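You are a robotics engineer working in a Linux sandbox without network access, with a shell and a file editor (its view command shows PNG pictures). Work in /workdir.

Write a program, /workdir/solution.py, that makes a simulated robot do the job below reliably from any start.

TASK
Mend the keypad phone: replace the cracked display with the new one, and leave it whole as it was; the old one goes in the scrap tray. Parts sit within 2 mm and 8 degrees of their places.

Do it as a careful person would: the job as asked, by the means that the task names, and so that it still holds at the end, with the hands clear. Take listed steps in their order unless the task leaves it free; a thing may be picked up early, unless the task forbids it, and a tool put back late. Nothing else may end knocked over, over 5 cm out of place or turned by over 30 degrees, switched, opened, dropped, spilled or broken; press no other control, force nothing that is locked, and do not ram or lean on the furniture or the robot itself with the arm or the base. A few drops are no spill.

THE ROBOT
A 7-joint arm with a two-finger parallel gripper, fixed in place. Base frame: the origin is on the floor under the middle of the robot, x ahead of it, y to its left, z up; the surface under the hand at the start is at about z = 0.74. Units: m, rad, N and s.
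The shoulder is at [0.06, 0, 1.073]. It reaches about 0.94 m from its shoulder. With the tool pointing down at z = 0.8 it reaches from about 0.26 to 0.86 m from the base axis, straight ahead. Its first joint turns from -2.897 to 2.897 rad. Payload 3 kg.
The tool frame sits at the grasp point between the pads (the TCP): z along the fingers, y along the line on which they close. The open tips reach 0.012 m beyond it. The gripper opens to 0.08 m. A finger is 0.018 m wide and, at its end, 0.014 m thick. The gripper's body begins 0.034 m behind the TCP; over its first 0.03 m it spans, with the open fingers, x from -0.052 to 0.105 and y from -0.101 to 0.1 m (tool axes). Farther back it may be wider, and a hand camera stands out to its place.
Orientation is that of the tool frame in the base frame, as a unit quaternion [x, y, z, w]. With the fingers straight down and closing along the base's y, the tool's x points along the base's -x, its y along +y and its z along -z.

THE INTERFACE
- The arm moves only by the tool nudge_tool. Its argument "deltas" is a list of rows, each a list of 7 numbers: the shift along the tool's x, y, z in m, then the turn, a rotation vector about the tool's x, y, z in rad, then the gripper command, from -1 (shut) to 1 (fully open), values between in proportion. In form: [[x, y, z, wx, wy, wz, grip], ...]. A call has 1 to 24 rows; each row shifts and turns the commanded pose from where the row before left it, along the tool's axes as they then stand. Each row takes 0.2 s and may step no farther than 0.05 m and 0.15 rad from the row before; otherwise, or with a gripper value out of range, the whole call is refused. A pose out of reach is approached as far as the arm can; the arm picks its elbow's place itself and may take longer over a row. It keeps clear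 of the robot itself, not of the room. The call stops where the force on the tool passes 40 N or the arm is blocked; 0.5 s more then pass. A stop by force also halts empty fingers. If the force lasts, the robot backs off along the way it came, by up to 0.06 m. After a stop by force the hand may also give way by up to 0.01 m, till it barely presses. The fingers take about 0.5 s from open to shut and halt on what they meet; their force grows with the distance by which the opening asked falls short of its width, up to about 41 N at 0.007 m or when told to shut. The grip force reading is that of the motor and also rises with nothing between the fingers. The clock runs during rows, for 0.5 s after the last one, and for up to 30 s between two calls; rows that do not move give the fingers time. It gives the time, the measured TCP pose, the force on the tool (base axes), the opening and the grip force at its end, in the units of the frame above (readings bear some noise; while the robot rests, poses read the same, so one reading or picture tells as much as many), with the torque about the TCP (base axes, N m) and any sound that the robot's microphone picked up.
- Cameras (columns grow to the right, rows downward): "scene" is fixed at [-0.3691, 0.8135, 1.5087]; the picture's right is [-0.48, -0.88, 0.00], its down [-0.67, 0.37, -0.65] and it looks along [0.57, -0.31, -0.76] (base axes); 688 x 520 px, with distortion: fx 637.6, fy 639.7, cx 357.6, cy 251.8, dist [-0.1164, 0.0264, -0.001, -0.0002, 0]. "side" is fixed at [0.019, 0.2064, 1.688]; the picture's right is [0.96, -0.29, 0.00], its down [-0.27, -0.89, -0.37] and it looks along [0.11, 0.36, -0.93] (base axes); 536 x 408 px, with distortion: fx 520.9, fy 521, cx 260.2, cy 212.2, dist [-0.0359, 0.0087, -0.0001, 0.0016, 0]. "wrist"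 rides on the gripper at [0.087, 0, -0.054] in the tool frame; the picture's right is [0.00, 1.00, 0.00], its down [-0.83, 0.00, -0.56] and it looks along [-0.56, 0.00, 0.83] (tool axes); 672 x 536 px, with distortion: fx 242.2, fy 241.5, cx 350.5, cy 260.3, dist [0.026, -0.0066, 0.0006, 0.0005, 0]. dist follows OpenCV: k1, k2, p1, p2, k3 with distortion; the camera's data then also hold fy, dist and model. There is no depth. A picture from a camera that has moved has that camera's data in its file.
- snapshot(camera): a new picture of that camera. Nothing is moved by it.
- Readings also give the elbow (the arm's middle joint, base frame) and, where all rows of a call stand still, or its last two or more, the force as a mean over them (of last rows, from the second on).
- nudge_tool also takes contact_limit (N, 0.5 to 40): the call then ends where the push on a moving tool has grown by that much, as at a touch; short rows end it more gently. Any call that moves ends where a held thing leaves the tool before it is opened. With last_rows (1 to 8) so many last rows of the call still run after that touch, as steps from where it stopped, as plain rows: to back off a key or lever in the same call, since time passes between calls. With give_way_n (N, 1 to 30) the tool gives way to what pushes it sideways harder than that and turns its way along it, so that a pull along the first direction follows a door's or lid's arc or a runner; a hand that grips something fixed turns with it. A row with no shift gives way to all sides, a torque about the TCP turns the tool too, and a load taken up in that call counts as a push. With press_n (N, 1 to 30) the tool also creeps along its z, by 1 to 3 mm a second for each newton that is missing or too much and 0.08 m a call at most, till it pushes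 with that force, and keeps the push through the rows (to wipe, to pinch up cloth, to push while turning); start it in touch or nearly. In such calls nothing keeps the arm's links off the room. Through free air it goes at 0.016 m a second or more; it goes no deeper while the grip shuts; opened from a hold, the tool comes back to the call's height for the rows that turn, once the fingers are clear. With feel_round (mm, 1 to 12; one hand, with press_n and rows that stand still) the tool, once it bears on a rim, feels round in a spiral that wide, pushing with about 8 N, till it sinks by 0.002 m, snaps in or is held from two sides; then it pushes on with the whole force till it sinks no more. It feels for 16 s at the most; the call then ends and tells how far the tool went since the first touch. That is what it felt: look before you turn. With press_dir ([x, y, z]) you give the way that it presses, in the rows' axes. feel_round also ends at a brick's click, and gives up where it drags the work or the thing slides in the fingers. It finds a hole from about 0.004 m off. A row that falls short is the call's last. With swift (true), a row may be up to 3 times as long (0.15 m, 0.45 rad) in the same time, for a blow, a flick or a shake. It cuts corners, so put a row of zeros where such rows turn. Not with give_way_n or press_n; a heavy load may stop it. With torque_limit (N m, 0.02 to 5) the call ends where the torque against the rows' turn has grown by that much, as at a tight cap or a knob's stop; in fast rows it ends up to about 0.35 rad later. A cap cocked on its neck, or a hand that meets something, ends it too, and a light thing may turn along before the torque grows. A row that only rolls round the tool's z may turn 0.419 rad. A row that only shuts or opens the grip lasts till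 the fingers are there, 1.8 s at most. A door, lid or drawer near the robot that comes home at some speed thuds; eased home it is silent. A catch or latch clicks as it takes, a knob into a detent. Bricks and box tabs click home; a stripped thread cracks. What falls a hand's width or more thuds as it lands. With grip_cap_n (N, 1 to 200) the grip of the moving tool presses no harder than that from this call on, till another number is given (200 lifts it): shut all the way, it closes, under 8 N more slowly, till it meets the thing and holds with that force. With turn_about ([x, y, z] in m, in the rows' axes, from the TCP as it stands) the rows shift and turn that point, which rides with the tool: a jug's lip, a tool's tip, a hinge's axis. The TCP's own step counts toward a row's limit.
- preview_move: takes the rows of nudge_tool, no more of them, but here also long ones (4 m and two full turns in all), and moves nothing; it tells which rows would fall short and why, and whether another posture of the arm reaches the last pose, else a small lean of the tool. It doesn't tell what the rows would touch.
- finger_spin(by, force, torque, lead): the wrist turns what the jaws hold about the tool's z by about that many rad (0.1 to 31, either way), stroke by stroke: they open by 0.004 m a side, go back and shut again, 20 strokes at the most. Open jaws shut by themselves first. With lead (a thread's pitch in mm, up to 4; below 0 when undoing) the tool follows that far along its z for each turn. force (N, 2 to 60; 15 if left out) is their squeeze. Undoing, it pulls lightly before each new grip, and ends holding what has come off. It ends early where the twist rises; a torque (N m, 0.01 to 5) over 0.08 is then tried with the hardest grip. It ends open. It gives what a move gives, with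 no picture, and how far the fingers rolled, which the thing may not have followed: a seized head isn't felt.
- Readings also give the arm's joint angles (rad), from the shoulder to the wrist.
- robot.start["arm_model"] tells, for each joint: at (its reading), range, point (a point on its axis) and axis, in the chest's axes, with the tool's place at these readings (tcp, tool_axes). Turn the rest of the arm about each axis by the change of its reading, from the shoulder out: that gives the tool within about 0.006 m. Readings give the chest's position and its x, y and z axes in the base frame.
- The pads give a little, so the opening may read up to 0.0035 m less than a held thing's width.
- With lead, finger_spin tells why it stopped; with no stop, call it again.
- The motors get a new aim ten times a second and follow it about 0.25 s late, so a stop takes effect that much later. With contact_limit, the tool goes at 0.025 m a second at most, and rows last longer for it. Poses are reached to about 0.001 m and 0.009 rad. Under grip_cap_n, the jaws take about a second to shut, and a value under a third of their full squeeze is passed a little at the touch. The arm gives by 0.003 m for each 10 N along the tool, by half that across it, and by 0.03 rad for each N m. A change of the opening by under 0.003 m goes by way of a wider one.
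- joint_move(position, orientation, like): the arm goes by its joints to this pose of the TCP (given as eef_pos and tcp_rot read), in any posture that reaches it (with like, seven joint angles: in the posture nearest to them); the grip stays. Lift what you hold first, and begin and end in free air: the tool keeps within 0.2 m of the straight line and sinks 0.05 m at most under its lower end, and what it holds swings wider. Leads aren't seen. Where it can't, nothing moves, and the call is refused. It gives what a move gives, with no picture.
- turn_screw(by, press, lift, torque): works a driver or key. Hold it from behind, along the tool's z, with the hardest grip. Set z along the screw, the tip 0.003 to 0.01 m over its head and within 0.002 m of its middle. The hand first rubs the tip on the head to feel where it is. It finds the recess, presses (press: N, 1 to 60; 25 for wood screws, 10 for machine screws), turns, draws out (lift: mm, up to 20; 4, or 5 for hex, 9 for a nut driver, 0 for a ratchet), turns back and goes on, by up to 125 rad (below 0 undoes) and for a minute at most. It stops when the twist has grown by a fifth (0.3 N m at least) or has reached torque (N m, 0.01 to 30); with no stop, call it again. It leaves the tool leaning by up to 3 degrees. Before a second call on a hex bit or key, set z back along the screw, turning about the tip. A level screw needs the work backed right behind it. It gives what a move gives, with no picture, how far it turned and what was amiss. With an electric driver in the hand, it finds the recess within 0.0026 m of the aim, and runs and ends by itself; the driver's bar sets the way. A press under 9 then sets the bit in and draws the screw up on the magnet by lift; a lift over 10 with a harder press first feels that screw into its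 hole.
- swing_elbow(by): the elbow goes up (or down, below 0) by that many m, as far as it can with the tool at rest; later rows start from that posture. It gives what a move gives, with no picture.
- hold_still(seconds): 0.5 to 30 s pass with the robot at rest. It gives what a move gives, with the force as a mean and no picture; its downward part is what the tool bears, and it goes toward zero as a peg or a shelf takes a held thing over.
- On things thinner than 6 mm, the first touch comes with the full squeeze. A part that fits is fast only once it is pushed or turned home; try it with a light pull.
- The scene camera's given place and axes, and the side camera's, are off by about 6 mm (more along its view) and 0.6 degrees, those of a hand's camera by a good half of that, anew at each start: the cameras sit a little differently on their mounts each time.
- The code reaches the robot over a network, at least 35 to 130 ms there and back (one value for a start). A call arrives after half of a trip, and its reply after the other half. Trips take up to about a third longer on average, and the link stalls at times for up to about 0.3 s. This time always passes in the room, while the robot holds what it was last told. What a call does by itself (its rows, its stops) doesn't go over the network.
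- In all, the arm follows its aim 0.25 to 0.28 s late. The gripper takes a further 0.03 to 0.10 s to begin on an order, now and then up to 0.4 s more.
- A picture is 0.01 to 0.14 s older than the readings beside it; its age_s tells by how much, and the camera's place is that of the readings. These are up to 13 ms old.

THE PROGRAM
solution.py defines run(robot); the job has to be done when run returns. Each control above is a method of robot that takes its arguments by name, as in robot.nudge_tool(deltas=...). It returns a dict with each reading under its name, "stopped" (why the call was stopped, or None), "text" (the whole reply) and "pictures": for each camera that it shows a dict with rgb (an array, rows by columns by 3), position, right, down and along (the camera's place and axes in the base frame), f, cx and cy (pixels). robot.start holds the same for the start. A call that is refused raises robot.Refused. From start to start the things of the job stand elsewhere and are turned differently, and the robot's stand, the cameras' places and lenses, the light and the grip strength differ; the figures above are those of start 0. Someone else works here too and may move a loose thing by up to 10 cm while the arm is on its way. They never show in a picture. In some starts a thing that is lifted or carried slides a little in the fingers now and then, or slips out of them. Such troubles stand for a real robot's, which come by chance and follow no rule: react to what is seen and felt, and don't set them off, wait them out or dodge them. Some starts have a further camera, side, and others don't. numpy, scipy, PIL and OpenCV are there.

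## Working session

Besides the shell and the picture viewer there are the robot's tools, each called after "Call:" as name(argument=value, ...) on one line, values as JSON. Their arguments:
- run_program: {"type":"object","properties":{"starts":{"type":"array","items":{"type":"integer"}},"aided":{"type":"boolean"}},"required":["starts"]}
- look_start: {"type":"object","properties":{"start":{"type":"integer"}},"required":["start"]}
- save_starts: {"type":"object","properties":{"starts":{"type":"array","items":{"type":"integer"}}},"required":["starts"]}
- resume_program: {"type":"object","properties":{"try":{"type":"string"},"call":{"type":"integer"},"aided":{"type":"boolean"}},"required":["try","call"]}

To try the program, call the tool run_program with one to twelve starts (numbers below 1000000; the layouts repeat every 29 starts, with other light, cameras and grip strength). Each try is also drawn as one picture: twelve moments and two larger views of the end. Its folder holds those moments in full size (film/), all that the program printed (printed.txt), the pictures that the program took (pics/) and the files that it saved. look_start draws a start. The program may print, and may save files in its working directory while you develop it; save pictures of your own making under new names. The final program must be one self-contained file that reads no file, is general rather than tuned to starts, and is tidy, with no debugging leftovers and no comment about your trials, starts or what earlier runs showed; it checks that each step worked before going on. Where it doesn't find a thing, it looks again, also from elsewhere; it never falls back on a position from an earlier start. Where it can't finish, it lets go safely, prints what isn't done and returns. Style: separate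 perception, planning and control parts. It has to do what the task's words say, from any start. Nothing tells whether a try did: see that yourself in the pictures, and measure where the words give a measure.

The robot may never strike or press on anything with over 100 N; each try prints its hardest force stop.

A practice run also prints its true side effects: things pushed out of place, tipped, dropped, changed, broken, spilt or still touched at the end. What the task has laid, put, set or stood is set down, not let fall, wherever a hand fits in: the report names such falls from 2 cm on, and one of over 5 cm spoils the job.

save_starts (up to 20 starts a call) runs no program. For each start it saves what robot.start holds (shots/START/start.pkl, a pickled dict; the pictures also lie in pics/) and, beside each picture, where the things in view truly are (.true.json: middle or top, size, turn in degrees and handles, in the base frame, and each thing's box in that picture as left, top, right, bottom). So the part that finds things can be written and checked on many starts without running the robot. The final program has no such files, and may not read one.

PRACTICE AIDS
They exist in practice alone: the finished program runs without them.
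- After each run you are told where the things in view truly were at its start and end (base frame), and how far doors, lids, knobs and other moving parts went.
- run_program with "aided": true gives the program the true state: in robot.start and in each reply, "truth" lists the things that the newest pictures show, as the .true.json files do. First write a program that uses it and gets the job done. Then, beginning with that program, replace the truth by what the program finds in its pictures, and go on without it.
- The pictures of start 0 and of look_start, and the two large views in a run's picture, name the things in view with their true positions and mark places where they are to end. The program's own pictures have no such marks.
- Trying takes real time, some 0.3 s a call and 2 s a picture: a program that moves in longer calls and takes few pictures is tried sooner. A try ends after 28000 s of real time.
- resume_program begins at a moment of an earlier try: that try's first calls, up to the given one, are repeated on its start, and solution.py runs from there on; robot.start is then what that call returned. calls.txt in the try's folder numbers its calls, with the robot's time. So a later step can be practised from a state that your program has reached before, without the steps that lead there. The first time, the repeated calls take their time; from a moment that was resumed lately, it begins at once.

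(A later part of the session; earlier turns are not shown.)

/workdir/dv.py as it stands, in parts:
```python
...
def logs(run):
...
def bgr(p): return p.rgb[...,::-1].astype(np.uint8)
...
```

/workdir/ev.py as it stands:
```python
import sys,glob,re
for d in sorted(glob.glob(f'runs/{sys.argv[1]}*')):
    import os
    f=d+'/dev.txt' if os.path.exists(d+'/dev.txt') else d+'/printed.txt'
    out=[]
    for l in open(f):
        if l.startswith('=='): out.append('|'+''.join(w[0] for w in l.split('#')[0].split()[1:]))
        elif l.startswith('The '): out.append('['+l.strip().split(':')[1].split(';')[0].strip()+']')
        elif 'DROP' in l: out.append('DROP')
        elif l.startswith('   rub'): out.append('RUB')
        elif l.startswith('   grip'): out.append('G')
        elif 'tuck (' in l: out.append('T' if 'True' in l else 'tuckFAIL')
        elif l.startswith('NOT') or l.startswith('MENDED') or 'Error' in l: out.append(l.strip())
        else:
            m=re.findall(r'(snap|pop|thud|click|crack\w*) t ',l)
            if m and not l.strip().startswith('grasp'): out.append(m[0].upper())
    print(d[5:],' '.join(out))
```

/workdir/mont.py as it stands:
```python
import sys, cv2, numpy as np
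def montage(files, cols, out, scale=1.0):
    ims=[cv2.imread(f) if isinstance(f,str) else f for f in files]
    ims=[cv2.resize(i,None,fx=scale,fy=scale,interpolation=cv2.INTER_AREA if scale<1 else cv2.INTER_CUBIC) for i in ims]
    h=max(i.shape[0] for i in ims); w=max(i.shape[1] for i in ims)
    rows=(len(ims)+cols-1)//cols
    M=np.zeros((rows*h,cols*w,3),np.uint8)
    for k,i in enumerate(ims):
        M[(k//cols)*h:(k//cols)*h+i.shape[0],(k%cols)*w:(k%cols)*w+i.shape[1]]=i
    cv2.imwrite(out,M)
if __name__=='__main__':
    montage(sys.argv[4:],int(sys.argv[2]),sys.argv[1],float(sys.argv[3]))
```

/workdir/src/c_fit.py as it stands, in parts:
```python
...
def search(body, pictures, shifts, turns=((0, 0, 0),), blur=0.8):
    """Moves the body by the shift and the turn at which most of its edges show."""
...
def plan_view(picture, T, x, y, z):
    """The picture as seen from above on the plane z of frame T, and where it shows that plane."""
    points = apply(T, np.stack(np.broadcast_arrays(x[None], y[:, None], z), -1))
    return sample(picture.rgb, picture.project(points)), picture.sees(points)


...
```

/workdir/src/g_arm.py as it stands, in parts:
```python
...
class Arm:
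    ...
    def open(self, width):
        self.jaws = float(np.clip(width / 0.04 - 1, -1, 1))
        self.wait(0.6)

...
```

Call:
run_program(starts=[0,3,5,7,12,14,17,19], aided=true)

```text
start 0: the program ran to its end; ended at 612 s after 274 calls; force stops 1, the hardest at 40 N; side effects: none; picture: runs/026_start0/film.png
truly, at the start (base frame, m): new display middle [0.197, 0.468, 0.755], turned 8.0 degrees; keypad middle [0.12, 0.572, 0.774], turned 0.0 degrees; menu rocker middle [0.12, 0.588, 0.777], turned 0.0 degrees; display frame middle [0.12, 0.625, 0.773], turned 0.0 degrees; front cover middle [0.12, 0.6, 0.774], turned 0.0 degrees; cracked display middle [0.12, 0.621, 0.772], turned 0.0 degrees; scrap top [0.237, 0.643, 0.744], turned -46.0 degrees; thumb nut middle [-0.193, 0.529, 0.752], turned 180.0 degrees; nylon washer middle [-0.238, 0.481, 0.755], turned 0.0 degrees; thumb nut middle [-0.193, 0.582, 0.752], turned 180.0 degrees; nylon washer middle [-0.238, 0.547, 0.755], turned 0.0 degrees; work rest middle [-0.035, 0.585, 0.75], turned 0.0 degrees; corner block middle [-0.301, 0.48, 0.753], turned 0.0 degrees; thumb nut middle [-0.193, 0.634, 0.752], turned 180.0 degrees; nylon washer middle [-0.238, 0.613, 0.755], turned 0.0 degrees; fittings board middle [-0.25, 0.58, 0.746], turned 0.0 degrees
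truly, at the end (base frame, m): new display middle [0.197, 0.468, 0.755], turned 8.0 degrees; ear speaker middle [0.12, 0.649, 0.774], turned 0.0 degrees; keypad middle [-0.076, 0.677, 0.757], turned 0.0 degrees; menu rocker middle [0.03, 0.617, 0.747], turned 90.0 degrees; display frame middle [0.12, 0.625, 0.773], turned 0.0 degrees; front cover middle [0.0, 0.641, 0.757], turned 0.0 degrees; cracked display middle [0.12, 0.621, 0.772], turned 0.0 degrees; scrap top [0.237, 0.643, 0.744], turned -46.0 degrees; work rest middle [-0.035, 0.585, 0.75], turned 0.0 degrees; display rest middle [0.197, 0.468, 0.746], turned 5.0 degrees; scrap tray middle [0.237, 0.643, 0.751], turned -46.0 degrees; thumb nut middle [-0.193, 0.529, 0.752], turned 180.0 degrees; thumb nut middle [-0.193, 0.582, 0.752], turned 180.0 degrees; keypad phone leaflet middle [0.116, 0.854, 0.873], turned 0.0 degrees; thumb nut middle [-0.193, 0.634, 0.752], turned 180.0 degrees; thumb nut middle [-0.193, 0.687, 0.752], turned 180.0 degrees
ONE Stuck('the rocker is not to be seen') ['scrap the old display', 'fit the cover', 'fit the keypad', 'fit the rocker', 'fit the new display', 'latch the phone']
calls 274 pics 99 sim 611.5 real 739

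start 3: the program ran to its end; ended at 351 s after 196 calls; force stops 0; side effects: none; picture: runs/026_start3/film.png
truly, at the start (base frame, m): new display middle [0.656, 0.428, 0.755], turned 33.0 degrees; keypad middle [0.47, 0.472, 0.774], turned 0.0 degrees; menu rocker middle [0.47, 0.488, 0.777], turned 0.0 degrees; display frame middle [0.47, 0.524, 0.773], turned 0.0 degrees; front cover middle [0.47, 0.5, 0.774], turned 0.0 degrees; cracked display middle [0.47, 0.521, 0.772], turned 0.0 degrees; scrap top [0.587, 0.567, 0.744], turned 173.0 degrees; work rest middle [0.315, 0.485, 0.75], turned 0.0 degrees; thumb nut middle [0.157, 0.429, 0.752], turned 180.0 degrees; nylon washer middle [0.112, 0.381, 0.755], turned 0.0 degrees; thumb nut middle [0.157, 0.482, 0.752], turned 180.0 degrees; nylon washer middle [0.112, 0.447, 0.755], turned 0.0 degrees; thumb nut middle [0.157, 0.534, 0.752], turned 180.0 degrees; nylon washer middle [0.112, 0.513, 0.755], turned 0.0 degrees; fittings board middle [0.1, 0.48, 0.746], turned 0.0 degrees; corner block middle [0.049, 0.379, 0.753], turned 0.0 degrees
truly, at the end (base frame, m): new display middle [0.656, 0.428, 0.755], turned 33.0 degrees; ear speaker middle [0.44, 0.505, 0.75], turned 177.0 degrees; keypad middle [0.275, 0.578, 0.757], turned 0.0 degrees; menu rocker middle [0.275, 0.593, 0.76], turned 0.0 degrees; display frame middle [0.419, 0.475, 0.747], turned 1.0 degrees; front cover middle [0.35, 0.54, 0.757], turned 0.0 degrees; cracked display middle [0.47, 0.521, 0.772], turned 0.0 degrees; scrap top [0.587, 0.567, 0.744], turned 173.0 degrees; work rest middle [0.315, 0.485, 0.75], turned 0.0 degrees; scrap tray middle [0.587, 0.567, 0.751], turned 173.0 degrees; display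 rest middle [0.656, 0.428, 0.746], turned 30.0 degrees; thumb nut middle [0.157, 0.429, 0.752], turned 180.0 degrees; keypad phone leaflet middle [0.475, 0.737, 0.873], turned -1.0 degrees; thumb nut middle [0.157, 0.482, 0.752], turned 180.0 degrees; thumb nut middle [0.157, 0.534, 0.752], turned 180.0 degrees; thumb nut middle [0.157, 0.587, 0.752], turned 180.0 degrees
ace') ['scrap the old display', 'fit the cover', 'fit the keypad', 'fit the rocker', 'fit the frame', 'fit the speaker', 'fit the new display', 'latch the phone']
calls 196 pics 44 sim 351.0 real 376

start 5: the program ran to its end; ended at 1076 s after 596 calls; force stops 0; side effects: none; picture: runs/026_start5/film.png
truly, at the start (base frame, m): new display middle [0.702, 0.387, 0.755], turned 19.0 degrees; keypad middle [0.57, 0.422, 0.774], turned 0.0 degrees; menu rocker middle [0.57, 0.438, 0.777], turned 0.0 degrees; display frame middle [0.57, 0.475, 0.773], turned 0.0 degrees; front cover middle [0.57, 0.45, 0.774], turned 0.0 degrees; cracked display middle [0.57, 0.471, 0.772], turned 0.0 degrees; scrap top [0.725, 0.505, 0.744], turned 0.0 degrees; work rest middle [0.415, 0.435, 0.75], turned 0.0 degrees; thumb nut middle [0.257, 0.379, 0.752], turned 180.0 degrees; thumb nut middle [0.257, 0.432, 0.752], turned 180.0 degrees; thumb nut middle [0.257, 0.484, 0.752], turned 180.0 degrees; nylon washer middle [0.212, 0.397, 0.755], turned 0.0 degrees; nylon washer middle [0.212, 0.331, 0.755], turned 0.0 degrees; nylon washer middle [0.212, 0.463, 0.755], turned 0.0 degrees; thumb nut middle [0.257, 0.537, 0.752], turned 180.0 degrees; fittings board middle [0.2, 0.43, 0.746], turned 0.0 degrees
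truly, at the end (base frame, m): new display middle [0.57, 0.471, 0.772], turned 0.0 degrees; ear speaker middle [0.504, 0.443, 0.746], turned 1.0 degrees; keypad middle [0.374, 0.528, 0.757], turned 0.0 degrees; menu rocker middle [0.374, 0.543, 0.76], turned 0.0 degrees; display frame middle [0.503, 0.419, 0.744], turned 0.0 degrees; front cover middle [0.451, 0.49, 0.757], turned 0.0 degrees; cracked display middle [0.719, 0.498, 0.746], turned 127.0 degrees; scrap top [0.725, 0.505, 0.744], turned 0.0 degrees; work rest middle [0.415, 0.435, 0.75], turned 0.0 degrees; display rest middle [0.702, 0.387, 0.746], turned 16.0 degrees; scrap tray middle [0.725, 0.505, 0.751], turned 0.0 degrees; thumb nut middle [0.257, 0.379, 0.752], turned 180.0 degrees; thumb nut middle [0.257, 0.432, 0.752], turned 180.0 degrees; keypad phone leaflet middle [0.559, 0.696, 0.873], turned 1.0 degrees; thumb nut middle [0.257, 0.484, 0.752], turned 180.0 degrees; thumb nut middle [0.257, 0.537, 0.752], turned 180.0 degrees
 Stuck('the frame cannot be brought to its place') ['fit the cover', 'fit the keypad', 'fit the rocker', 'fit the frame', 'fit the speaker', 'latch the phone']
calls 596 pics 125 sim 1076.3 real 1059

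start 7: the program ran to its end; ended at 150 s after 78 calls; force stops 0; side effects: none; picture: runs/026_start7/film.png
truly, at the start (base frame, m): new display middle [0.664, 0.336, 0.755], turned -5.0 degrees; keypad middle [0.52, 0.422, 0.774], turned 0.0 degrees; menu rocker middle [0.52, 0.438, 0.777], turned 0.0 degrees; display frame middle [0.52, 0.475, 0.773], turned 0.0 degrees; front cover middle [0.52, 0.45, 0.774], turned 0.0 degrees; cracked display middle [0.52, 0.471, 0.772], turned 0.0 degrees; scrap top [0.675, 0.505, 0.744], turned 0.0 degrees; thumb nut middle [0.207, 0.484, 0.752], turned 180.0 degrees; thumb nut middle [0.207, 0.537, 0.752], turned 180.0 degrees; thumb nut middle [0.207, 0.432, 0.752], turned 180.0 degrees; nylon washer middle [0.162, 0.463, 0.755], turned 0.0 degrees; nylon washer middle [0.162, 0.529, 0.755], turned 0.0 degrees; thumb nut middle [0.207, 0.379, 0.752], turned 180.0 degrees; nylon washer middle [0.162, 0.397, 0.755], turned 0.0 degrees; work rest middle [0.365, 0.435, 0.75], turned 0.0 degrees; fittings board middle [0.15, 0.43, 0.746], turned 0.0 degrees
truly, at the end (base frame, m): new display middle [0.664, 0.336, 0.755], turned -5.0 degrees; ear speaker middle [0.52, 0.499, 0.774], turned 0.0 degrees; keypad middle [0.52, 0.423, 0.774], turned 0.0 degrees; menu rocker middle [0.52, 0.438, 0.777], turned 0.0 degrees; display frame middle [0.52, 0.475, 0.773], turned 0.0 degrees; front cover middle [0.404, 0.481, 0.77], turned -180.0 degrees; cracked display middle [0.52, 0.471, 0.772], turned 0.0 degrees; scrap top [0.675, 0.505, 0.744], turned 0.0 degrees; work rest middle [0.349, 0.439, 0.75], turned 2.0 degrees; display rest middle [0.664, 0.336, 0.746], turned -8.0 degrees; scrap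 tray middle [0.675, 0.505, 0.751], turned 0.0 degrees; thumb nut middle [0.207, 0.379, 0.752], turned 180.0 degrees; thumb nut middle [0.207, 0.432, 0.752], turned 180.0 degrees; keypad phone leaflet middle [0.51, 0.69, 0.873], turned 1.0 degrees; thumb nut middle [0.207, 0.484, 0.752], turned 180.0 degrees; thumb nut middle [0.207, 0.537, 0.752], turned 180.0 degrees
NOT DONE Stuck('the cover is not to be seen') ['scrap the old display', 'fit the cover', 'fit the new display', 'latch the phone']
calls 78 pics 23 sim 149.8 real 211

start 12: the program ran to its end; ended at 240 s after 137 calls; force stops 0; side effects: none; picture: runs/026_start12/film.png
truly, at the start (base frame, m): new display middle [0.632, 0.434, 0.755], turned -14.0 degrees; keypad middle [0.47, 0.522, 0.774], turned 0.0 degrees; menu rocker middle [0.47, 0.538, 0.777], turned 0.0 degrees; display frame middle [0.47, 0.575, 0.773], turned 0.0 degrees; front cover middle [0.47, 0.55, 0.774], turned 0.0 degrees; cracked display middle [0.47, 0.571, 0.772], turned 0.0 degrees; scrap top [0.613, 0.59, 0.744], turned 106.0 degrees; work rest middle [0.315, 0.535, 0.75], turned 0.0 degrees; thumb nut middle [0.157, 0.479, 0.752], turned 180.0 degrees; thumb nut middle [0.157, 0.532, 0.752], turned 180.0 degrees; nylon washer middle [0.112, 0.431, 0.755], turned 0.0 degrees; display rest middle [0.632, 0.434, 0.746], turned -17.0 degrees; fittings board middle [0.1, 0.53, 0.746], turned 0.0 degrees; corner block middle [0.049, 0.43, 0.753], turned 0.0 degrees; scrap tray middle [0.613, 0.59, 0.751], turned 106.0 degrees; keypad phone leaflet middle [0.464, 0.793, 0.873], turned 1.0 degrees
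truly, at the end (base frame, m): new display middle [0.632, 0.434, 0.755], turned -14.0 degrees; ear speaker middle [0.47, 0.599, 0.774], turned 0.0 degrees; keypad middle [0.47, 0.522, 0.774], turned 0.0 degrees; menu rocker middle [0.47, 0.538, 0.777], turned 0.0 degrees; display frame middle [0.47, 0.575, 0.773], turned 0.0 degrees; front cover middle [0.379, 0.579, 0.754], turned 0.0 degrees; cracked display middle [0.47, 0.571, 0.772], turned 0.0 degrees; scrap top [0.613, 0.59, 0.744], turned 106.0 degrees; work rest middle [0.315, 0.535, 0.75], turned 0.0 degrees; display rest middle [0.632, 0.434, 0.746], turned -17.0 degrees; scrap tray middle [0.613, 0.59, 0.751], turned 106.0 degrees; thumb nut middle [0.157, 0.479, 0.752], turned 180.0 degrees; thumb nut middle [0.157, 0.532, 0.752], turned 180.0 degrees; keypad phone leaflet middle [0.464, 0.793, 0.873], turned 1.0 degrees; thumb nut middle [0.157, 0.584, 0.752], turned 180.0 degrees; thumb nut middle [0.157, 0.637, 0.752], turned 180.0 degrees
NOT DONE Stuck('the cover cannot be brought to its place') ['scrap the old display', 'fit the cover', 'fit the new display', 'latch the phone']
calls 137 pics 34 sim 240.4 real 279

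start 14: the program ran to its end; ended at 1022 s after 505 calls; force stops 0; side effects: none; picture: runs/026_start14/film.png
truly, at the start (base frame, m): new display middle [0.546, 0.319, 0.755], turned 13.0 degrees; keypad middle [0.47, 0.422, 0.774], turned 0.0 degrees; menu rocker middle [0.47, 0.438, 0.777], turned 0.0 degrees; display frame middle [0.47, 0.475, 0.773], turned 0.0 degrees; front cover middle [0.47, 0.45, 0.774], turned 0.0 degrees; cracked display middle [0.47, 0.471, 0.772], turned 0.0 degrees; scrap top [0.586, 0.495, 0.744], turned 122.0 degrees; work rest middle [0.315, 0.435, 0.75], turned 0.0 degrees; thumb nut middle [0.157, 0.379, 0.752], turned 180.0 degrees; display rest middle [0.546, 0.319, 0.746], turned 10.0 degrees; thumb nut middle [0.157, 0.432, 0.752], turned 180.0 degrees; thumb nut middle [0.157, 0.484, 0.752], turned 180.0 degrees; nylon washer middle [0.112, 0.463, 0.755], turned 0.0 degrees; fittings board middle [0.1, 0.43, 0.746], turned 0.0 degrees
truly, at the end (base frame, m): new display middle [0.547, 0.319, 0.755], turned 13.0 degrees; ear speaker middle [0.386, 0.444, 0.747], turned -13.0 degrees; keypad middle [0.274, 0.527, 0.757], turned 0.0 degrees; menu rocker middle [0.274, 0.543, 0.76], turned 0.0 degrees; display frame middle [0.314, 0.343, 0.748], turned 0.0 degrees; front cover middle [0.35, 0.49, 0.757], turned 0.0 degrees; cracked display middle [0.47, 0.471, 0.772], turned 0.0 degrees; scrap top [0.586, 0.495, 0.744], turned 122.0 degrees; work rest middle [0.315, 0.435, 0.75], turned 0.0 degrees; display rest middle [0.547, 0.319, 0.746], turned 10.0 degrees; scrap tray middle [0.586, 0.495, 0.751], turned 122.0 degrees; thumb nut middle [0.157, 0.379, 0.752], turned 180.0 degrees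; keypad phone leaflet middle [0.471, 0.688, 0.873], turned 1.0 degrees; thumb nut middle [0.157, 0.432, 0.752], turned 180.0 degrees; thumb nut middle [0.157, 0.484, 0.752], turned 180.0 degrees; thumb nut middle [0.157, 0.537, 0.752], turned 180.0 degrees
') ['scrap the old display', 'fit the cover', 'fit the keypad', 'fit the rocker', 'fit the frame', 'fit the speaker', 'fit the new display', 'latch the phone']
calls 505 pics 157 sim 1021.8 real 1170

start 17: the program ran to its end; ended at 264 s after 151 calls; force stops 0; side effects: none; picture: runs/026_start17/film.png
truly, at the start (base frame, m): new display middle [0.646, 0.466, 0.755], turned 2.0 degrees; keypad middle [0.47, 0.522, 0.774], turned 0.0 degrees; menu rocker middle [0.47, 0.538, 0.777], turned 0.0 degrees; display frame middle [0.47, 0.574, 0.773], turned 0.0 degrees; front cover middle [0.47, 0.55, 0.774], turned 0.0 degrees; cracked display middle [0.47, 0.571, 0.772], turned 0.0 degrees; scrap top [0.625, 0.605, 0.744], turned 0.0 degrees; work rest middle [0.315, 0.535, 0.75], turned 0.0 degrees; thumb nut middle [0.157, 0.479, 0.752], turned 180.0 degrees; display rest middle [0.646, 0.466, 0.746], turned -1.0 degrees; nylon washer middle [0.112, 0.431, 0.755], turned 0.0 degrees
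truly, at the end (base frame, m): new display middle [0.646, 0.466, 0.755], turned 2.0 degrees; ear speaker middle [0.47, 0.599, 0.774], turned 0.0 degrees; keypad middle [0.47, 0.522, 0.774], turned 0.0 degrees; menu rocker middle [0.47, 0.538, 0.777], turned 0.0 degrees; display frame middle [0.47, 0.574, 0.773], turned 0.0 degrees; front cover middle [0.415, 0.569, 0.749], turned 0.0 degrees; cracked display middle [0.47, 0.571, 0.772], turned 0.0 degrees; scrap top [0.625, 0.605, 0.744], turned 0.0 degrees; work rest middle [0.315, 0.535, 0.75], turned 0.0 degrees; display rest middle [0.646, 0.466, 0.746], turned -1.0 degrees; scrap tray middle [0.625, 0.605, 0.751], turned 0.0 degrees; thumb nut middle [0.157, 0.479, 0.752], turned 180.0 degrees; thumb nut middle [0.157, 0.532, 0.752], turned 180.0 degrees; keypad phone leaflet middle [0.507, 0.791, 0.873], turned 2.0 degrees; thumb nut middle [0.157, 0.584, 0.752], turned 180.0 degrees; thumb nut middle [0.157, 0.637, 0.752], turned 180.0 degrees
NOT DONE Stuck('the cover cannot be brought to its place') ['scrap the old display', 'fit the cover', 'fit the new display', 'latch the phone']
calls 151 pics 34 sim 263.6 real 300

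start 19: the program ran to its end; ended at 350 s after 200 calls; force stops 0; side effects: none; picture: runs/026_start19/film.png
truly, at the start (base frame, m): new display middle [0.553, 0.402, 0.755], turned 26.0 degrees; keypad middle [0.37, 0.472, 0.774], turned 0.0 degrees; menu rocker middle [0.37, 0.488, 0.777], turned 0.0 degrees; front cover middle [0.37, 0.5, 0.774], turned 0.0 degrees; cracked display middle [0.37, 0.521, 0.772], turned 0.0 degrees; scrap top [0.525, 0.555, 0.744], turned 0.0 degrees; corner block middle [-0.048, 0.446, 0.753], turned 90.0 degrees; corner block middle [-0.051, 0.38, 0.753], turned 0.0 degrees; nylon washer middle [0.012, 0.447, 0.755], turned 0.0 degrees; nylon washer middle [0.012, 0.381, 0.755], turned 0.0 degrees; thumb nut middle [0.057, 0.429, 0.752], turned 180.0 degrees; corner block middle [-0.048, 0.515, 0.753], turned 180.0 degrees; nylon washer middle [0.012, 0.513, 0.755], turned 0.0 degrees; thumb nut middle [0.057, 0.482, 0.752], turned 180.0 degrees; fittings board middle [0.0, 0.48, 0.746], turned 0.0 degrees; thumb nut middle [0.057, 0.534, 0.752], turned 180.0 degrees
truly, at the end (base frame, m): new display middle [0.553, 0.402, 0.755], turned 26.0 degrees; ear speaker middle [0.296, 0.526, 0.745], turned -11.0 degrees; keypad middle [0.176, 0.577, 0.757], turned 0.0 degrees; menu rocker middle [0.176, 0.593, 0.76], turned 0.0 degrees; display frame middle [0.315, 0.488, 0.747], turned -13.0 degrees; front cover middle [0.249, 0.54, 0.757], turned 0.0 degrees; cracked display middle [0.37, 0.521, 0.772], turned 0.0 degrees; scrap top [0.525, 0.555, 0.744], turned 0.0 degrees; work rest middle [0.215, 0.485, 0.75], turned 0.0 degrees; display rest middle [0.553, 0.402, 0.746], turned 23.0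 degrees; scrap tray middle [0.525, 0.555, 0.751], turned 0.0 degrees; thumb nut middle [0.057, 0.429, 0.752], turned 180.0 degrees; keypad phone leaflet middle [0.351, 0.738, 0.873], turned 3.0 degrees; thumb nut middle [0.057, 0.482, 0.752], turned 180.0 degrees; thumb nut middle [0.057, 0.534, 0.752], turned 180.0 degrees; thumb nut middle [0.057, 0.587, 0.752], turned 180.0 degrees
ace') ['scrap the old display', 'fit the cover', 'fit the keypad', 'fit the rocker', 'fit the frame', 'fit the speaker', 'fit the new display', 'latch the phone']
calls 200 pics 44 sim 350.3 real 370
```

```bash
cd /workdir; python ev.py 026 | cut -c1-420; for s in 7 12 17; do echo "--- $s"; grep -A9 DROP runs/026_start$s/dev.txt | cut -c1-170; done
```

```text
026_start0 |sc POP |sc |sk DROP [it slipped in the fingers] |rk |sk G |sk |sr [the arm did not get to where it was sent] |rr |sr NOT DONE Stuck('the rocker is not to be seen') ['scrap the old display', 'fit the cover', 'fit the keypad', 'fit the rocker', 'fit the new display', 'latch the phone']
026_start12 |sc POP DROP [it slipped in the fingers] |rc |sc G [something is in the way of the fingers] |rc |sc G [something is in the way of the fingers] |rc |sc G [something is in the way of the fingers] |rc |sc G [something is in the way of the fingers] |rc |sc G [something is in the way of the fingers] |rc |sc G [something is in the way of the fingers] |rc |sc G [something is in the way of the fingers] |rc |sc G 
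026_start14 |sc POP |sc |sk |sk |sf POP DROP [it slipped in the fingers] |rf |sf |sf |ss G [something is in the way of the fingers] |rs |ss G [something is in the way of the fingers] |rs |ss G [something is in the way of the fingers] |rs |ss G [something is in the way of the fingers] |rs |ss [something is in the way of the fingers] |rs |ss G [something is in the way of the fingers] |rs |ss G [something is in the way 
026_start17 |sc POP SNAP POP DROP [it slipped in the fingers] |rc |sc G [something is in the way of the fingers] |rc |sc G [something is in the way of the fingers] |rc |sc G [something is in the way of the fingers] |rc |sc G [something is in the way of the fingers] |rc |sc G [something is in the way of the fingers] |rc |sc G [something is in the way of the fingers] |rc |sc G [something is in the way of the fingers] |
026_start19 |sc POP |sc |sk |sk |sf POP DROP [it slipped in the fingers] |rf |sf G [something is in the way of the fingers] |rf |sf G [something is in the way of the fingers] |rf |sf G [something is in the way of the fingers] |rf |sf G [something is in the way of the fingers] |rf |sf G [something is in the way of the fingers] |rf |sf G [something is in the way of the fingers] |rf |sf G [something is in the way of the
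026_start3 |sc POP |sc |sk |sk |sf POP DROP [it slipped in the fingers] |rf |sf G [something is in the way of the fingers] |rf |sf G [something is in the way of the fingers] |rf |sf G [something is in the way of the fingers] |rf |sf G [something is in the way of the fingers] |rf |sf G [something is in the way of the fingers] |rf |sf G [something is in the way of the fingers] |rf |sf G [something is in the way of the 
026_start5 |sc POP |sc |sk |sk |sf POP DROP [it slipped in the fingers] |rf |sf G [something is in the way of the fingers] |rf |sf G [something is in the way of the fingers] |rf |sf G [something is in the way of the fingers] |rf |sf G |sf |sod DROP [it slipped in the fingers] |rod |sod G |sod |sod |ind DROP [it slipped in the fingers] |rnd |ind G [something is in the way of the fingers] |rnd |ind G [something is in t
026_start7 |sc POP DROP [it slipped in the fingers] |rc |sc NOT DONE Stuck('the cover is not to be seen') ['scrap the old display', 'fit the cover', 'fit the new display', 'latch the phone']
--- 7
   DROP set_aside cover #51 [-41.34  12.17  17.11]
The cover: it slipped in the fingers; trying again.
== recover cover #51 t=100.0 pic 14
   lay [400.76 490.02 784.86   0.13  -0.33  -0.13] miss [  0.12  -0.85 -32.12   0.33  -0.13   0.17] #56
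== set_aside cover #58 t=108.6 pic 14
   locate cover vs guess [  6.25  -4.29  -1.93   0.91 -22.6   -0.27] m 0.10 s 0.99 [404.06 485.61 774.89  -0.4   22.62] 
      truth front cover ([0.404, 0.481, 0.77], -180.0, 97, [0.745, 0.796])
   candidates cover []
   candidates cover []
   candidates cover []
--- 12
   DROP set_aside cover #45 [-100.47   33.19   15.39]
The cover: it slipped in the fingers; trying again.
== recover cover #45 t=94.1 pic 14
== set_aside cover #50 t=100.0 pic 14
   locate cover vs guess [-1.03 -4.29 -1.13  1.01 26.77  0.91] m 0.18 s 0.99 [371.94 578.35 775.56   0.87  26.79] 
      truth front cover ([0.379, 0.579, 0.754], 0.0, 23, [0.74, 0.767])
   candidates cover [(0.94, [381, 579, 757], 0, 23), (0.47, [381, 526, 757], 180, 23)]
   locate cover vs guess [-0.09 -0.12 -0.06  0.01  0.11 -0.03] m 0.94 s 1.00 [380.5  578.72 757.05  -0.05  22.85] 
      truth front cover ([0.379, 0.579, 0.754], 0.0, 23, [0.74, 0.767])
   grip 0.05 part [377.52 578.76 749.98   0.29  22.85  -0.05] tool [382.94 578.76 762.84  -0.    22.85   0.01]
--- 17
   DROP set_aside cover #59 [-80.04  27.09  15.1 ]
The cover: it slipped in the fingers; trying again.
== recover cover #59 t=113.3 pic 14
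== set_aside cover #64 t=119.6 pic 14
   locate cover vs guess [  3.01   0.76   5.31   0.05 -16.68  -0.22] m 0.15 s 0.96 [390.93 577.2  782.6    0.04  16.68] 
      truth front cover ([0.415, 0.569, 0.749], 0.0, 12, [0.74, 0.758])
   candidates cover [(0.95, [414, 569, 753], 0, 12), (0.54, [414, 513, 752], -180, 12)]
   locate cover vs guess [ 0.13 -0.16 -0.22  0.02  0.04  0.02] m 0.95 s 1.00 [414.11 568.76 752.51  -0.01  11.91] 
      truth front cover ([0.415, 0.569, 0.749], 0.0, 12, [0.74, 0.758])
   grip 0.05 part [415.69 568.8  745.01   0.3  -11.9   -0.01] tool [412.81 568.79 758.66  -0.   -11.9   -0.04]
```

```bash
cd /workdir; python - <<'E'
from dv import *
ims=[]
for s in (0,3,5,7,12,14,17,19):
    V,P,st=logs(f'026_start{s}')
    drops=[int(re.search(r'#(\d+)',l).group(1)) for l in open(f'runs/026_start{s}/dev.txt') if 'DROP' in l]
    for n in drops:
        p=[p for p in P if p.n>n][0]
        im=bgr(p)[130:400,190:510].copy(); cv2.putText(im,f'{s} #{n} {p.tag}',(2,14),0,0.5,(0,255,255),1); ims.append(im)
while len(ims)%5: ims.append(ims[0]*0)
cv2.imwrite('v/a.png',np.vstack([np.hstack(ims[i:i+5]) for i in range(0,len(ims),5)]))
E
```

```text
(no output)
```

View /workdir/v/a.png

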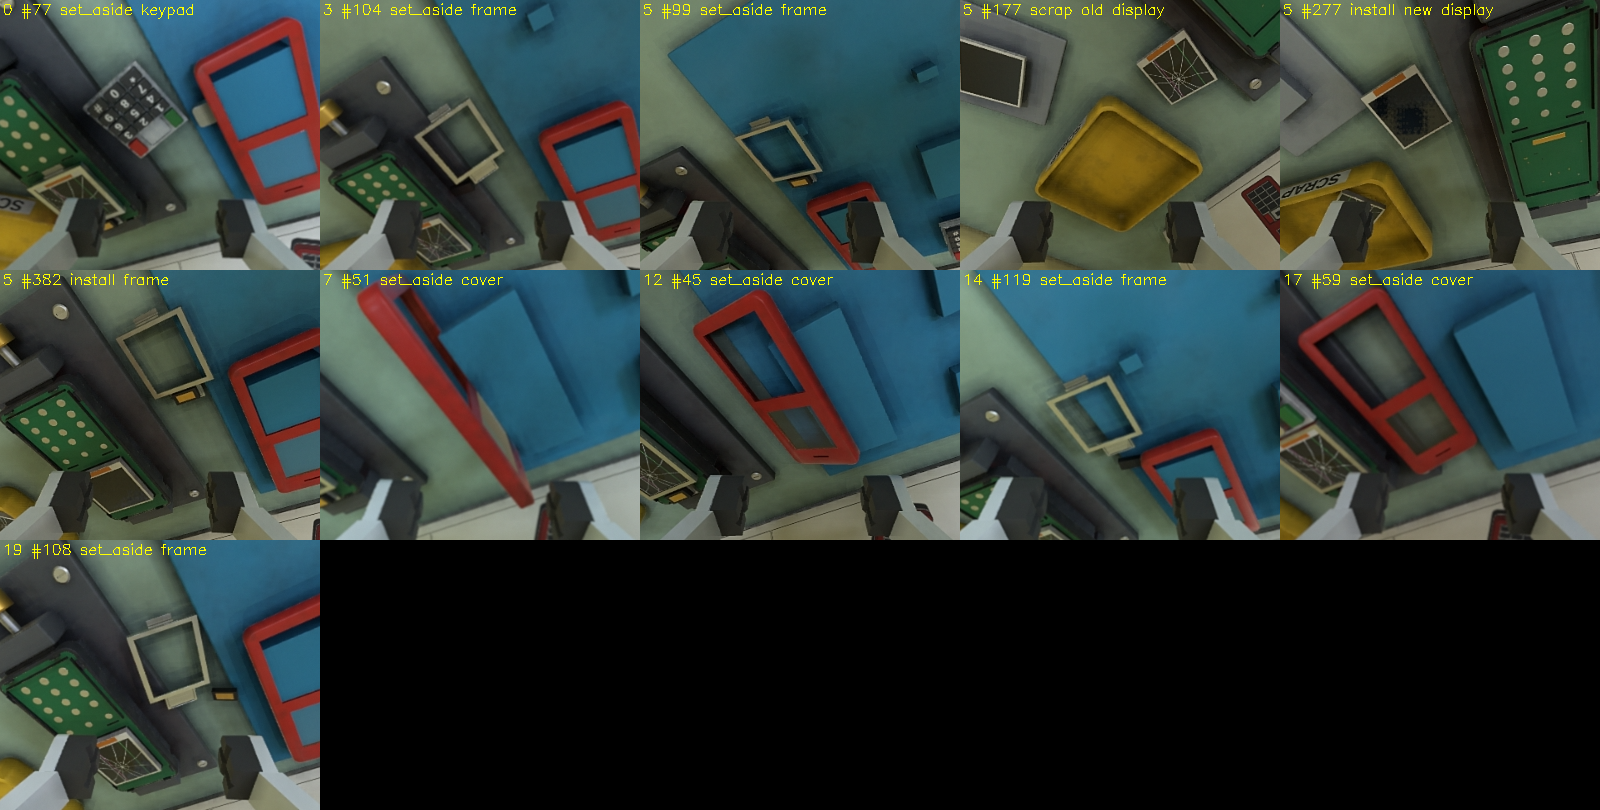

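```bash
cd /workdir; for f in runs/019*/printed.txt runs/020*/printed.txt runs/021*/printed.txt runs/021*/dev.txt; do [ -f $f ] && grep -B3 -A1 "^The .*slip\|does not show\|too high" $f | cut -c1-130 | sed "s|^|$(echo $f | cut -d/ -f2 | sed s/start//) |"; done 2>/dev/null | grep -v "truth\|--$" | head -50
```

```text
020_28    grasp #63 miss [ 0.17  0.29  0.05 -0.11 -0.04  0.06] [560.  390.3 785. ] F [-0.13, 0.17, -0.01] op 0.0389 19.4   t 114.0
020_28       #64 8  [559.7 390.9 791.2] F [0.5, 0.6, 0.2] op 0.0143 0.1 stopped in row 8: the held thing left the tool; the commanded pos
020_28 The keypad: it slipped out of the fingers; trying again.
020_28 == recover keypad #64 t=116.7 pic 18
020_28    locate tray [731.85 342.82 739.78  -0.12  -0.37 -44.97] m 0.75
020_28    candidates tray [(np.float64(0.49), [729.0, 339.0, 762.0], -46)]
020_28       #164 15  [559.5 344.1 904.7] F [-0.3, 1.1, -0.1] op 0.0186 0.0 stopped in row 8: the held thing left the tool; the commanded
020_28 The old display: it slipped out of the fingers; trying again.
020_28 == recover old display #164 t=273.2 pic 47
021_10    grasp #154 miss [-0.6   0.58  0.65  0.16  0.02 -0.08] [288.7 591.9 766.3] F [0.05, -0.13, -0.14] op 0.0351 18.6   t 245.3
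021_10       #156 7  [288.5 592.4 781.2] F [0.7, 0.8, 0.4] op 0.0148 0.0 stopped in row 3: the held thing left the tool; the commanded po
021_10 The new display: it slipped out of the fingers; trying again.
021_10 == recover new display #156 t=248.7 pic 36
021_10    grasp #169 miss [-0.16 -0.11  0.65  0.11 -0.23  0.08] [289.7 592.  766.3] F [0.13, -0.24, 0.16] op 0.0354 18.4   t 267.5
021_10    held display vs prior [-0.    0.11  0.28  0.04  0.14 -0.02] m 0.85 op 0.0354 room -0.33
021_10    held display vs prior [ 0.01 -0.16  0.11 -0.04 -0.02  0.  ] m 0.85 op 0.0354 room -0.42
021_10 The new display: it sits too high in the fingers to be seated; trying again.
021_10 == recover new display #174 t=274.7 pic 40
021_2    held display vs prior [-0.    0.48  0.13  0.09 -0.1   0.27] m 0.86 op 0.035 room 0.33
021_2    held display vs prior [ 0.   -0.09  0.07 -0.03  0.01  0.02] m 0.86 op 0.035 room 0.26
021_2       #194 2  [269.3 569.1 790.7] F [-0.5, -0.7, -0.2] op 0.016 0.0 stopped in row 2: the held thing left the tool; the commanded 
021_2 The new display: it slipped out of the fingers; trying again.
021_2 == recover new display #194 t=307.4 pic 42
021_25    grasp #166 miss [ 0.94 -0.26  0.25  0.34  0.14  0.27] [673.3 191.5 766.9] F [-0.37, -0.02, 0.17] op 0.0351 19.6   t 249.9
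021_25    held display vs prior [-0.29 -0.52  0.51 -0.18  0.2   0.19] m 0.92 op 0.0351 room -0.20
021_25    held display vs prior [-0.03 -0.19  0.16 -0.02  0.08  0.1 ] m 0.89 op 0.0351 room -0.39
021_25 The new display: it sits too high in the fingers to be seated; trying again.
021_25 == recover new display #171 t=256.6 pic 38
021_4    locate keypad vs phone [-0.16 -0.61  0.89 -0.05 -0.05  0.11] m 0.93 s 1.00  
021_4    grasp #64 miss [-0.7  -0.63 -1.06 -0.37 -0.21 -0.04] [570.7 422.1 787.2] F [-1.64, 0.03, 1.81] op 0.0353 18.1   t 119.5
021_4 The keypad: it slipped out of the fingers; trying again.
021_4 == recover keypad #65 t=121.7 pic 18
021_8    grasp #160 miss [ 0.22  0.01  0.25 -0.02  0.16 -0.06] [665.6 417.5 766.9] F [-0.1, -0.06, 0.04] op 0.0352 18.1   t 265.2
021_8    held display vs prior [ 0.13  0.43  0.4   0.46  1.   -0.37] m 0.85 op 0.0352 room -0.37
021_8       #164 10  [518.5 520.6 801.8] F [-0.84, 0.14, -0.63] op 0.0157 0.2 stopped in row 10: the held thing left the tool; the comma
021_8 The new display: it slipped out of the fingers; trying again.
021_8 == recover new display #164 t=272.0 pic 37
```

```bash
cd /workdir; python - <<'E'
from dv import *
V,P,st=logs('026_start17')
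ph=st['phone']
x=np.arange(-250,230,0.5)*MM; y=np.arange(150,-170,-0.5)*MM
ims=[]
for z in (-0.025,-0.017):
    acc=0;w=0
    for p in P[:11]:
        rgb,seen=plan_view(p,ph,x,y,z); acc=acc+rgb*seen[...,None]; w=w+seen[...,None]
    im=np.ascontiguousarray((acc/np.maximum(w,1))[...,::-1]*1.4).clip(0,255).astype(np.uint8)
    for gx in range(-250,230,50): cv2.line(im,((gx+250)*2,0),((gx+250)*2,12),(0,255,255)); cv2.putText(im,str(gx),((gx+250)*2,24),0,0.4,(0,255,255))
    for gy in range(-150,150,50): cv2.line(im,(0,(150-gy)*2),(12,(150-gy)*2),(0,255,255)); cv2.putText(im,str(gy),(14,(150-gy)*2),0,0.4,(0,255,255))
    ims.append(im)
cv2.imwrite('v/a.png',np.vstack(ims))
E
```

```text
(no output)
```

View /workdir/v/a.png

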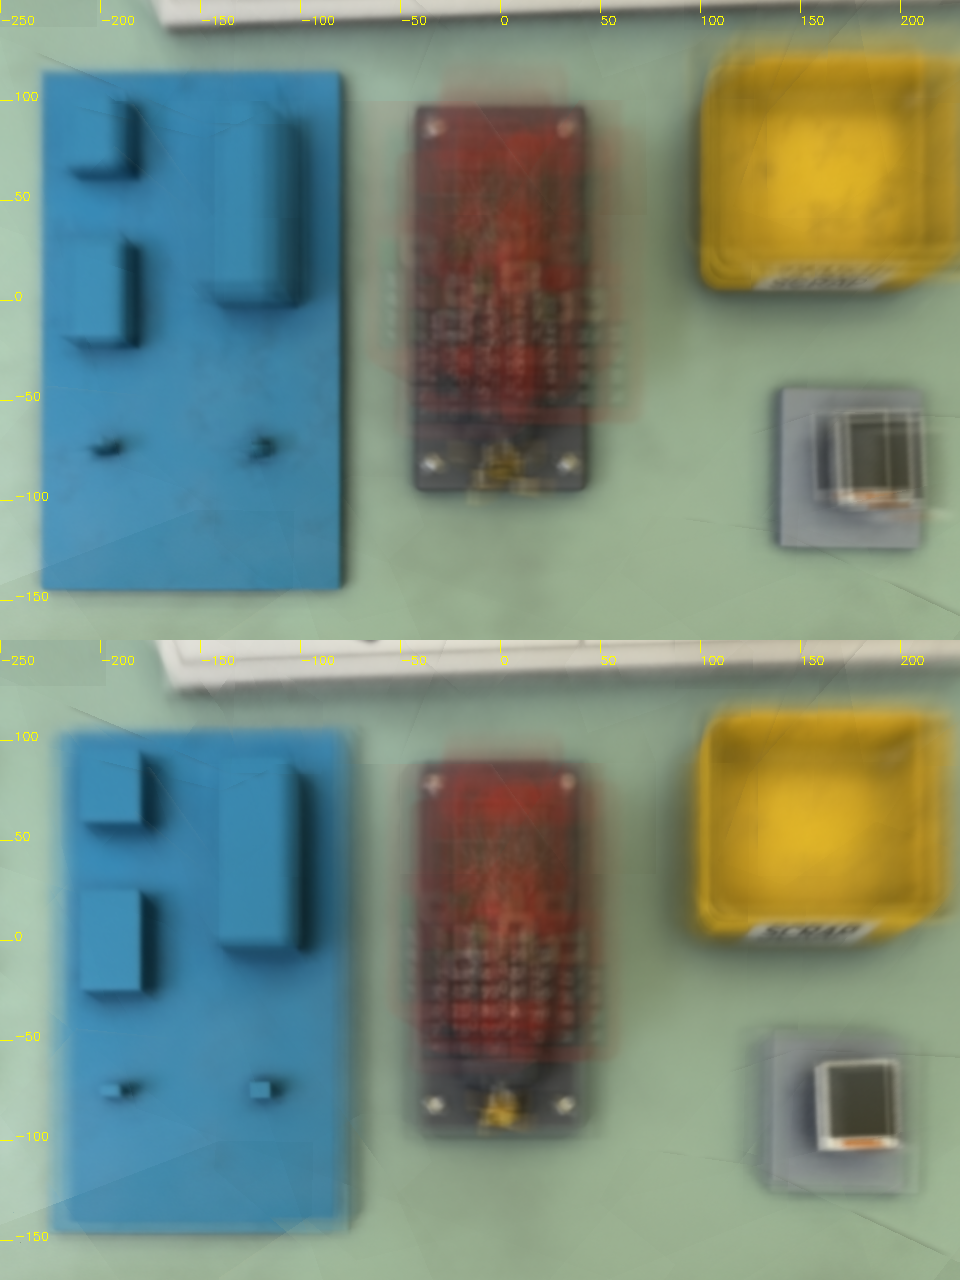

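```bash
cd /workdir; ls; wc -l src/*.py; cat head.txt; cat src/a_geom.py src/b_models.py
```

```text
__pycache__
ba.py
ba2.py
build.sh
devlib.py
dv.py
ev.py
exp1.py
harness.py
head.txt
mont.py
mz.py
old
pics
replay.py
runs
shots
solution.py
src
start0
stub.sh
summ.py
t1.py
t10.py
t11.py
t12.py
t13.py
t14.py
t15.py
t2.py
t3.py
t4.py
t5.py
t6.py
t7.py
t8.py
t9.py
unused.py
v
vis.py
   64 src/a_geom.py
   64 src/b_models.py
  246 src/c_fit.py
  179 src/d_find.py
  245 src/f_plan.py
  107 src/g_arm.py
  171 src/h_hand.py
  341 src/i_job.py
 1417 total
"""Replaces the cracked display of a keypad phone.

The cover, the keypad and the display frame are laid on the work rest, the old display goes into the
scrap tray, and the phone is built up again round the new one. Every part is found with the hand's
camera before it is taken, seated by feel, and looked at again before the next step begins.
"""
import re
from contextlib import suppress

import cv2
import numpy as np
from scipy.ndimage import gaussian_filter1d
from scipy.spatial.transform import Rotation

MM = 1e-3
DEG = np.pi / 180


# ------------------------------------------------------------------ geometry

def pose(shift=(0, 0, 0), turn=(0, 0, 0)):
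    """A 4 x 4 transform from a shift and a rotation vector."""
    T = np.eye(4)
    T[:3, :3] = cv2.Rodrigues(np.array(turn, float))[0]
    T[:3, 3] = shift
    return T


def level(x, y, z, yaw):
    return pose((x, y, z), (0, 0, yaw))


def about(point, turn):
    """A rotation about a point."""
    return pose(point, turn) @ pose(-np.asarray(point, float))


def inverse(T):
    return np.linalg.inv(T)


def apply(T, points):
    return np.asarray(points) @ T[:3, :3].T + T[:3, 3]


def turn_of(T):
    return Rotation.from_matrix(T[:3, :3]).as_rotvec()


def yaw_of(T):
    return np.arctan2(T[1, 0] - T[0, 1], T[0, 0] + T[1, 1])


def tilt_of(T):
    return np.arccos(np.clip(T[2, 2], -1, 1))


def wrap(angle):
    return (angle + np.pi) % (2 * np.pi) - np.pi


def step_between(A, B):
    """The shift and the turn, in A's axes, that lead from pose A to pose B."""
    D = inverse(A) @ B
    return np.r_[D[:3, 3], turn_of(D)]


def blend(A, B, share):
    """The pose that lies this share of the way from A to B."""
    return A @ pose(*np.split(share * step_between(A, B), 2))


# -------------------------------------------------- perception: shape models
# Sizes are in mm. The phone's parts are all drawn in the phone's frame (origin
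# on the middle of the board, y towards the display), so a part that sits in
# its place has the phone's pose.

BRIGHT, DARK, ANY = (1, 1, 1), (-1, -1, -1), (0, 0, 0)
RED, GREEN, BLUE = (2, -1, -1), (-1, 2, -1), (-1, 0, 1)
YELLOW, ORANGE = (1, 1, -2), (1, -0.2, -1.6)


def edge_points(xy, outward, top, foot, hue):
    """Rows of x, y, top, foot, outward normal, and the hue that the inside has more of."""
    hue = np.array(hue, float) / max(np.linalg.norm(hue), 1e-9)
    n = len(xy)
    return np.c_[xy * MM, np.full(n, top * MM), np.full(n, foot * MM), outward, np.tile(hue, (n, 1))]


def slab(x0, x1, y0, y1, top, foot, hue, corner=1.0, gap=2.0, sides='NESW', hole=False):
    """The outline of a block (or of a hole), less its corners."""
    rows = []
    xs = np.linspace(x0 + corner, x1 - corner, max(2, round((x1 - x0 - 2 * corner) / gap) + 1))
    ys = np.linspace(y0 + corner, y1 - corner, max(2, round((y1 - y0 - 2 * corner) / gap) + 1))
    lines = dict(N=(xs, y1, (0, 1)), S=(xs, y0, (0, -1)), E=(x1, ys, (1, 0)), W=(x0, ys, (-1, 0)))
    for side in sides:
        x, y, normal = lines[side]
        xy = np.stack(np.broadcast_arrays(x, y), 1)
        rows.append(edge_points(xy, np.tile(normal, (len(xy), 1)) * (-1 if hole else 1), top, foot, hue))
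    return np.vstack(rows)


EDGES = dict(
    cover=[
        slab(-25, 25, -58, 58, 7.3, 1.8, RED, corner=8, gap=3),
        slab(-16.4, 16.4, 4.6, 41.4, 8, 7.4, RED, corner=2, gap=3, hole=True),
        slab(-18.7, 18.7, -51.2, -4.9, 8, 7.8, RED, corner=2, gap=3, hole=True)],
    keypad=[
        slab(-17.8, -11.1, -17.3, -5.8, 8.4, 6, GREEN, corner=1.5, gap=1.5),
        slab(11.1, 17.8, -17.3, -5.8, 8.4, 6, RED, corner=1.5, gap=1.5),
        slab(-17.8, 17.8, -50.2, -19.5, 8.4, 5.3, DARK, corner=2, sides='S'),
        slab(-20, 20, -51.6, -3, 5.2, 0.8, ANY, corner=2, sides='S')],
    rocker=[
        slab(-7.4, 7.4, -17.4, -5.7, 9.9, 9.9, BRIGHT, corner=2.5, gap=1.5),
        slab(-3.3, 3.3, -13.8, -9.2, 9.9, 9.9, DARK, corner=1, gap=1)],
    frame=[
        slab(-19.7, 19.7, -1.2, 44.7, 5.2, 5.2, ANY, corner=1.5, sides='ESW'),
        slab(-19.7, -11, -1.2, 44.7, 5.2, 5.2, ANY, corner=1.5, sides='N'),
        slab(11, 19.7, -1.2, 44.7, 5.2, 5.2, ANY, corner=1.5, sides='N'),
        slab(-16.3, 16.3, 1.5, 41.2, 5.2, 5.2, ANY, corner=1.5, hole=True),
        slab(-7, 7, -5.15, -1.2, 1, 0.8, ANY, sides='S', gap=1),
        slab(-19.7, -7, -1.2, 44.7, 5.2, 2, ANY, corner=1.5, sides='S'),
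        slab(7, 19.7, -1.2, 44.7, 5.2, 2, ANY, corner=1.5, sides='S')],
    speaker=[
        slab(-5.7, 5.7, 46.8, 52.1, 6.4, 6.4, (1.3, 1, 0.2), gap=1)],
    display=[
        slab(-18, 18, 0.5, 42.5, 4.2, 0.3, ANY, corner=1.5, gap=3),
        slab(-16.3, 16.3, 5.4, 41, 4.2, 4.2, DARK, corner=1.5),
        slab(-9.9, 9.9, 1.1, 4.1, 4.2, 4.2, ORANGE, gap=1.5)],
    rest=[
        slab(-75, 75, -130, 130, 4, 4, BLUE, corner=4, gap=8)],
    tray=[
        slab(-54.7, 54.7, -49.7, 49.7, 22, 3, YELLOW, corner=10, gap=5)],
)
```

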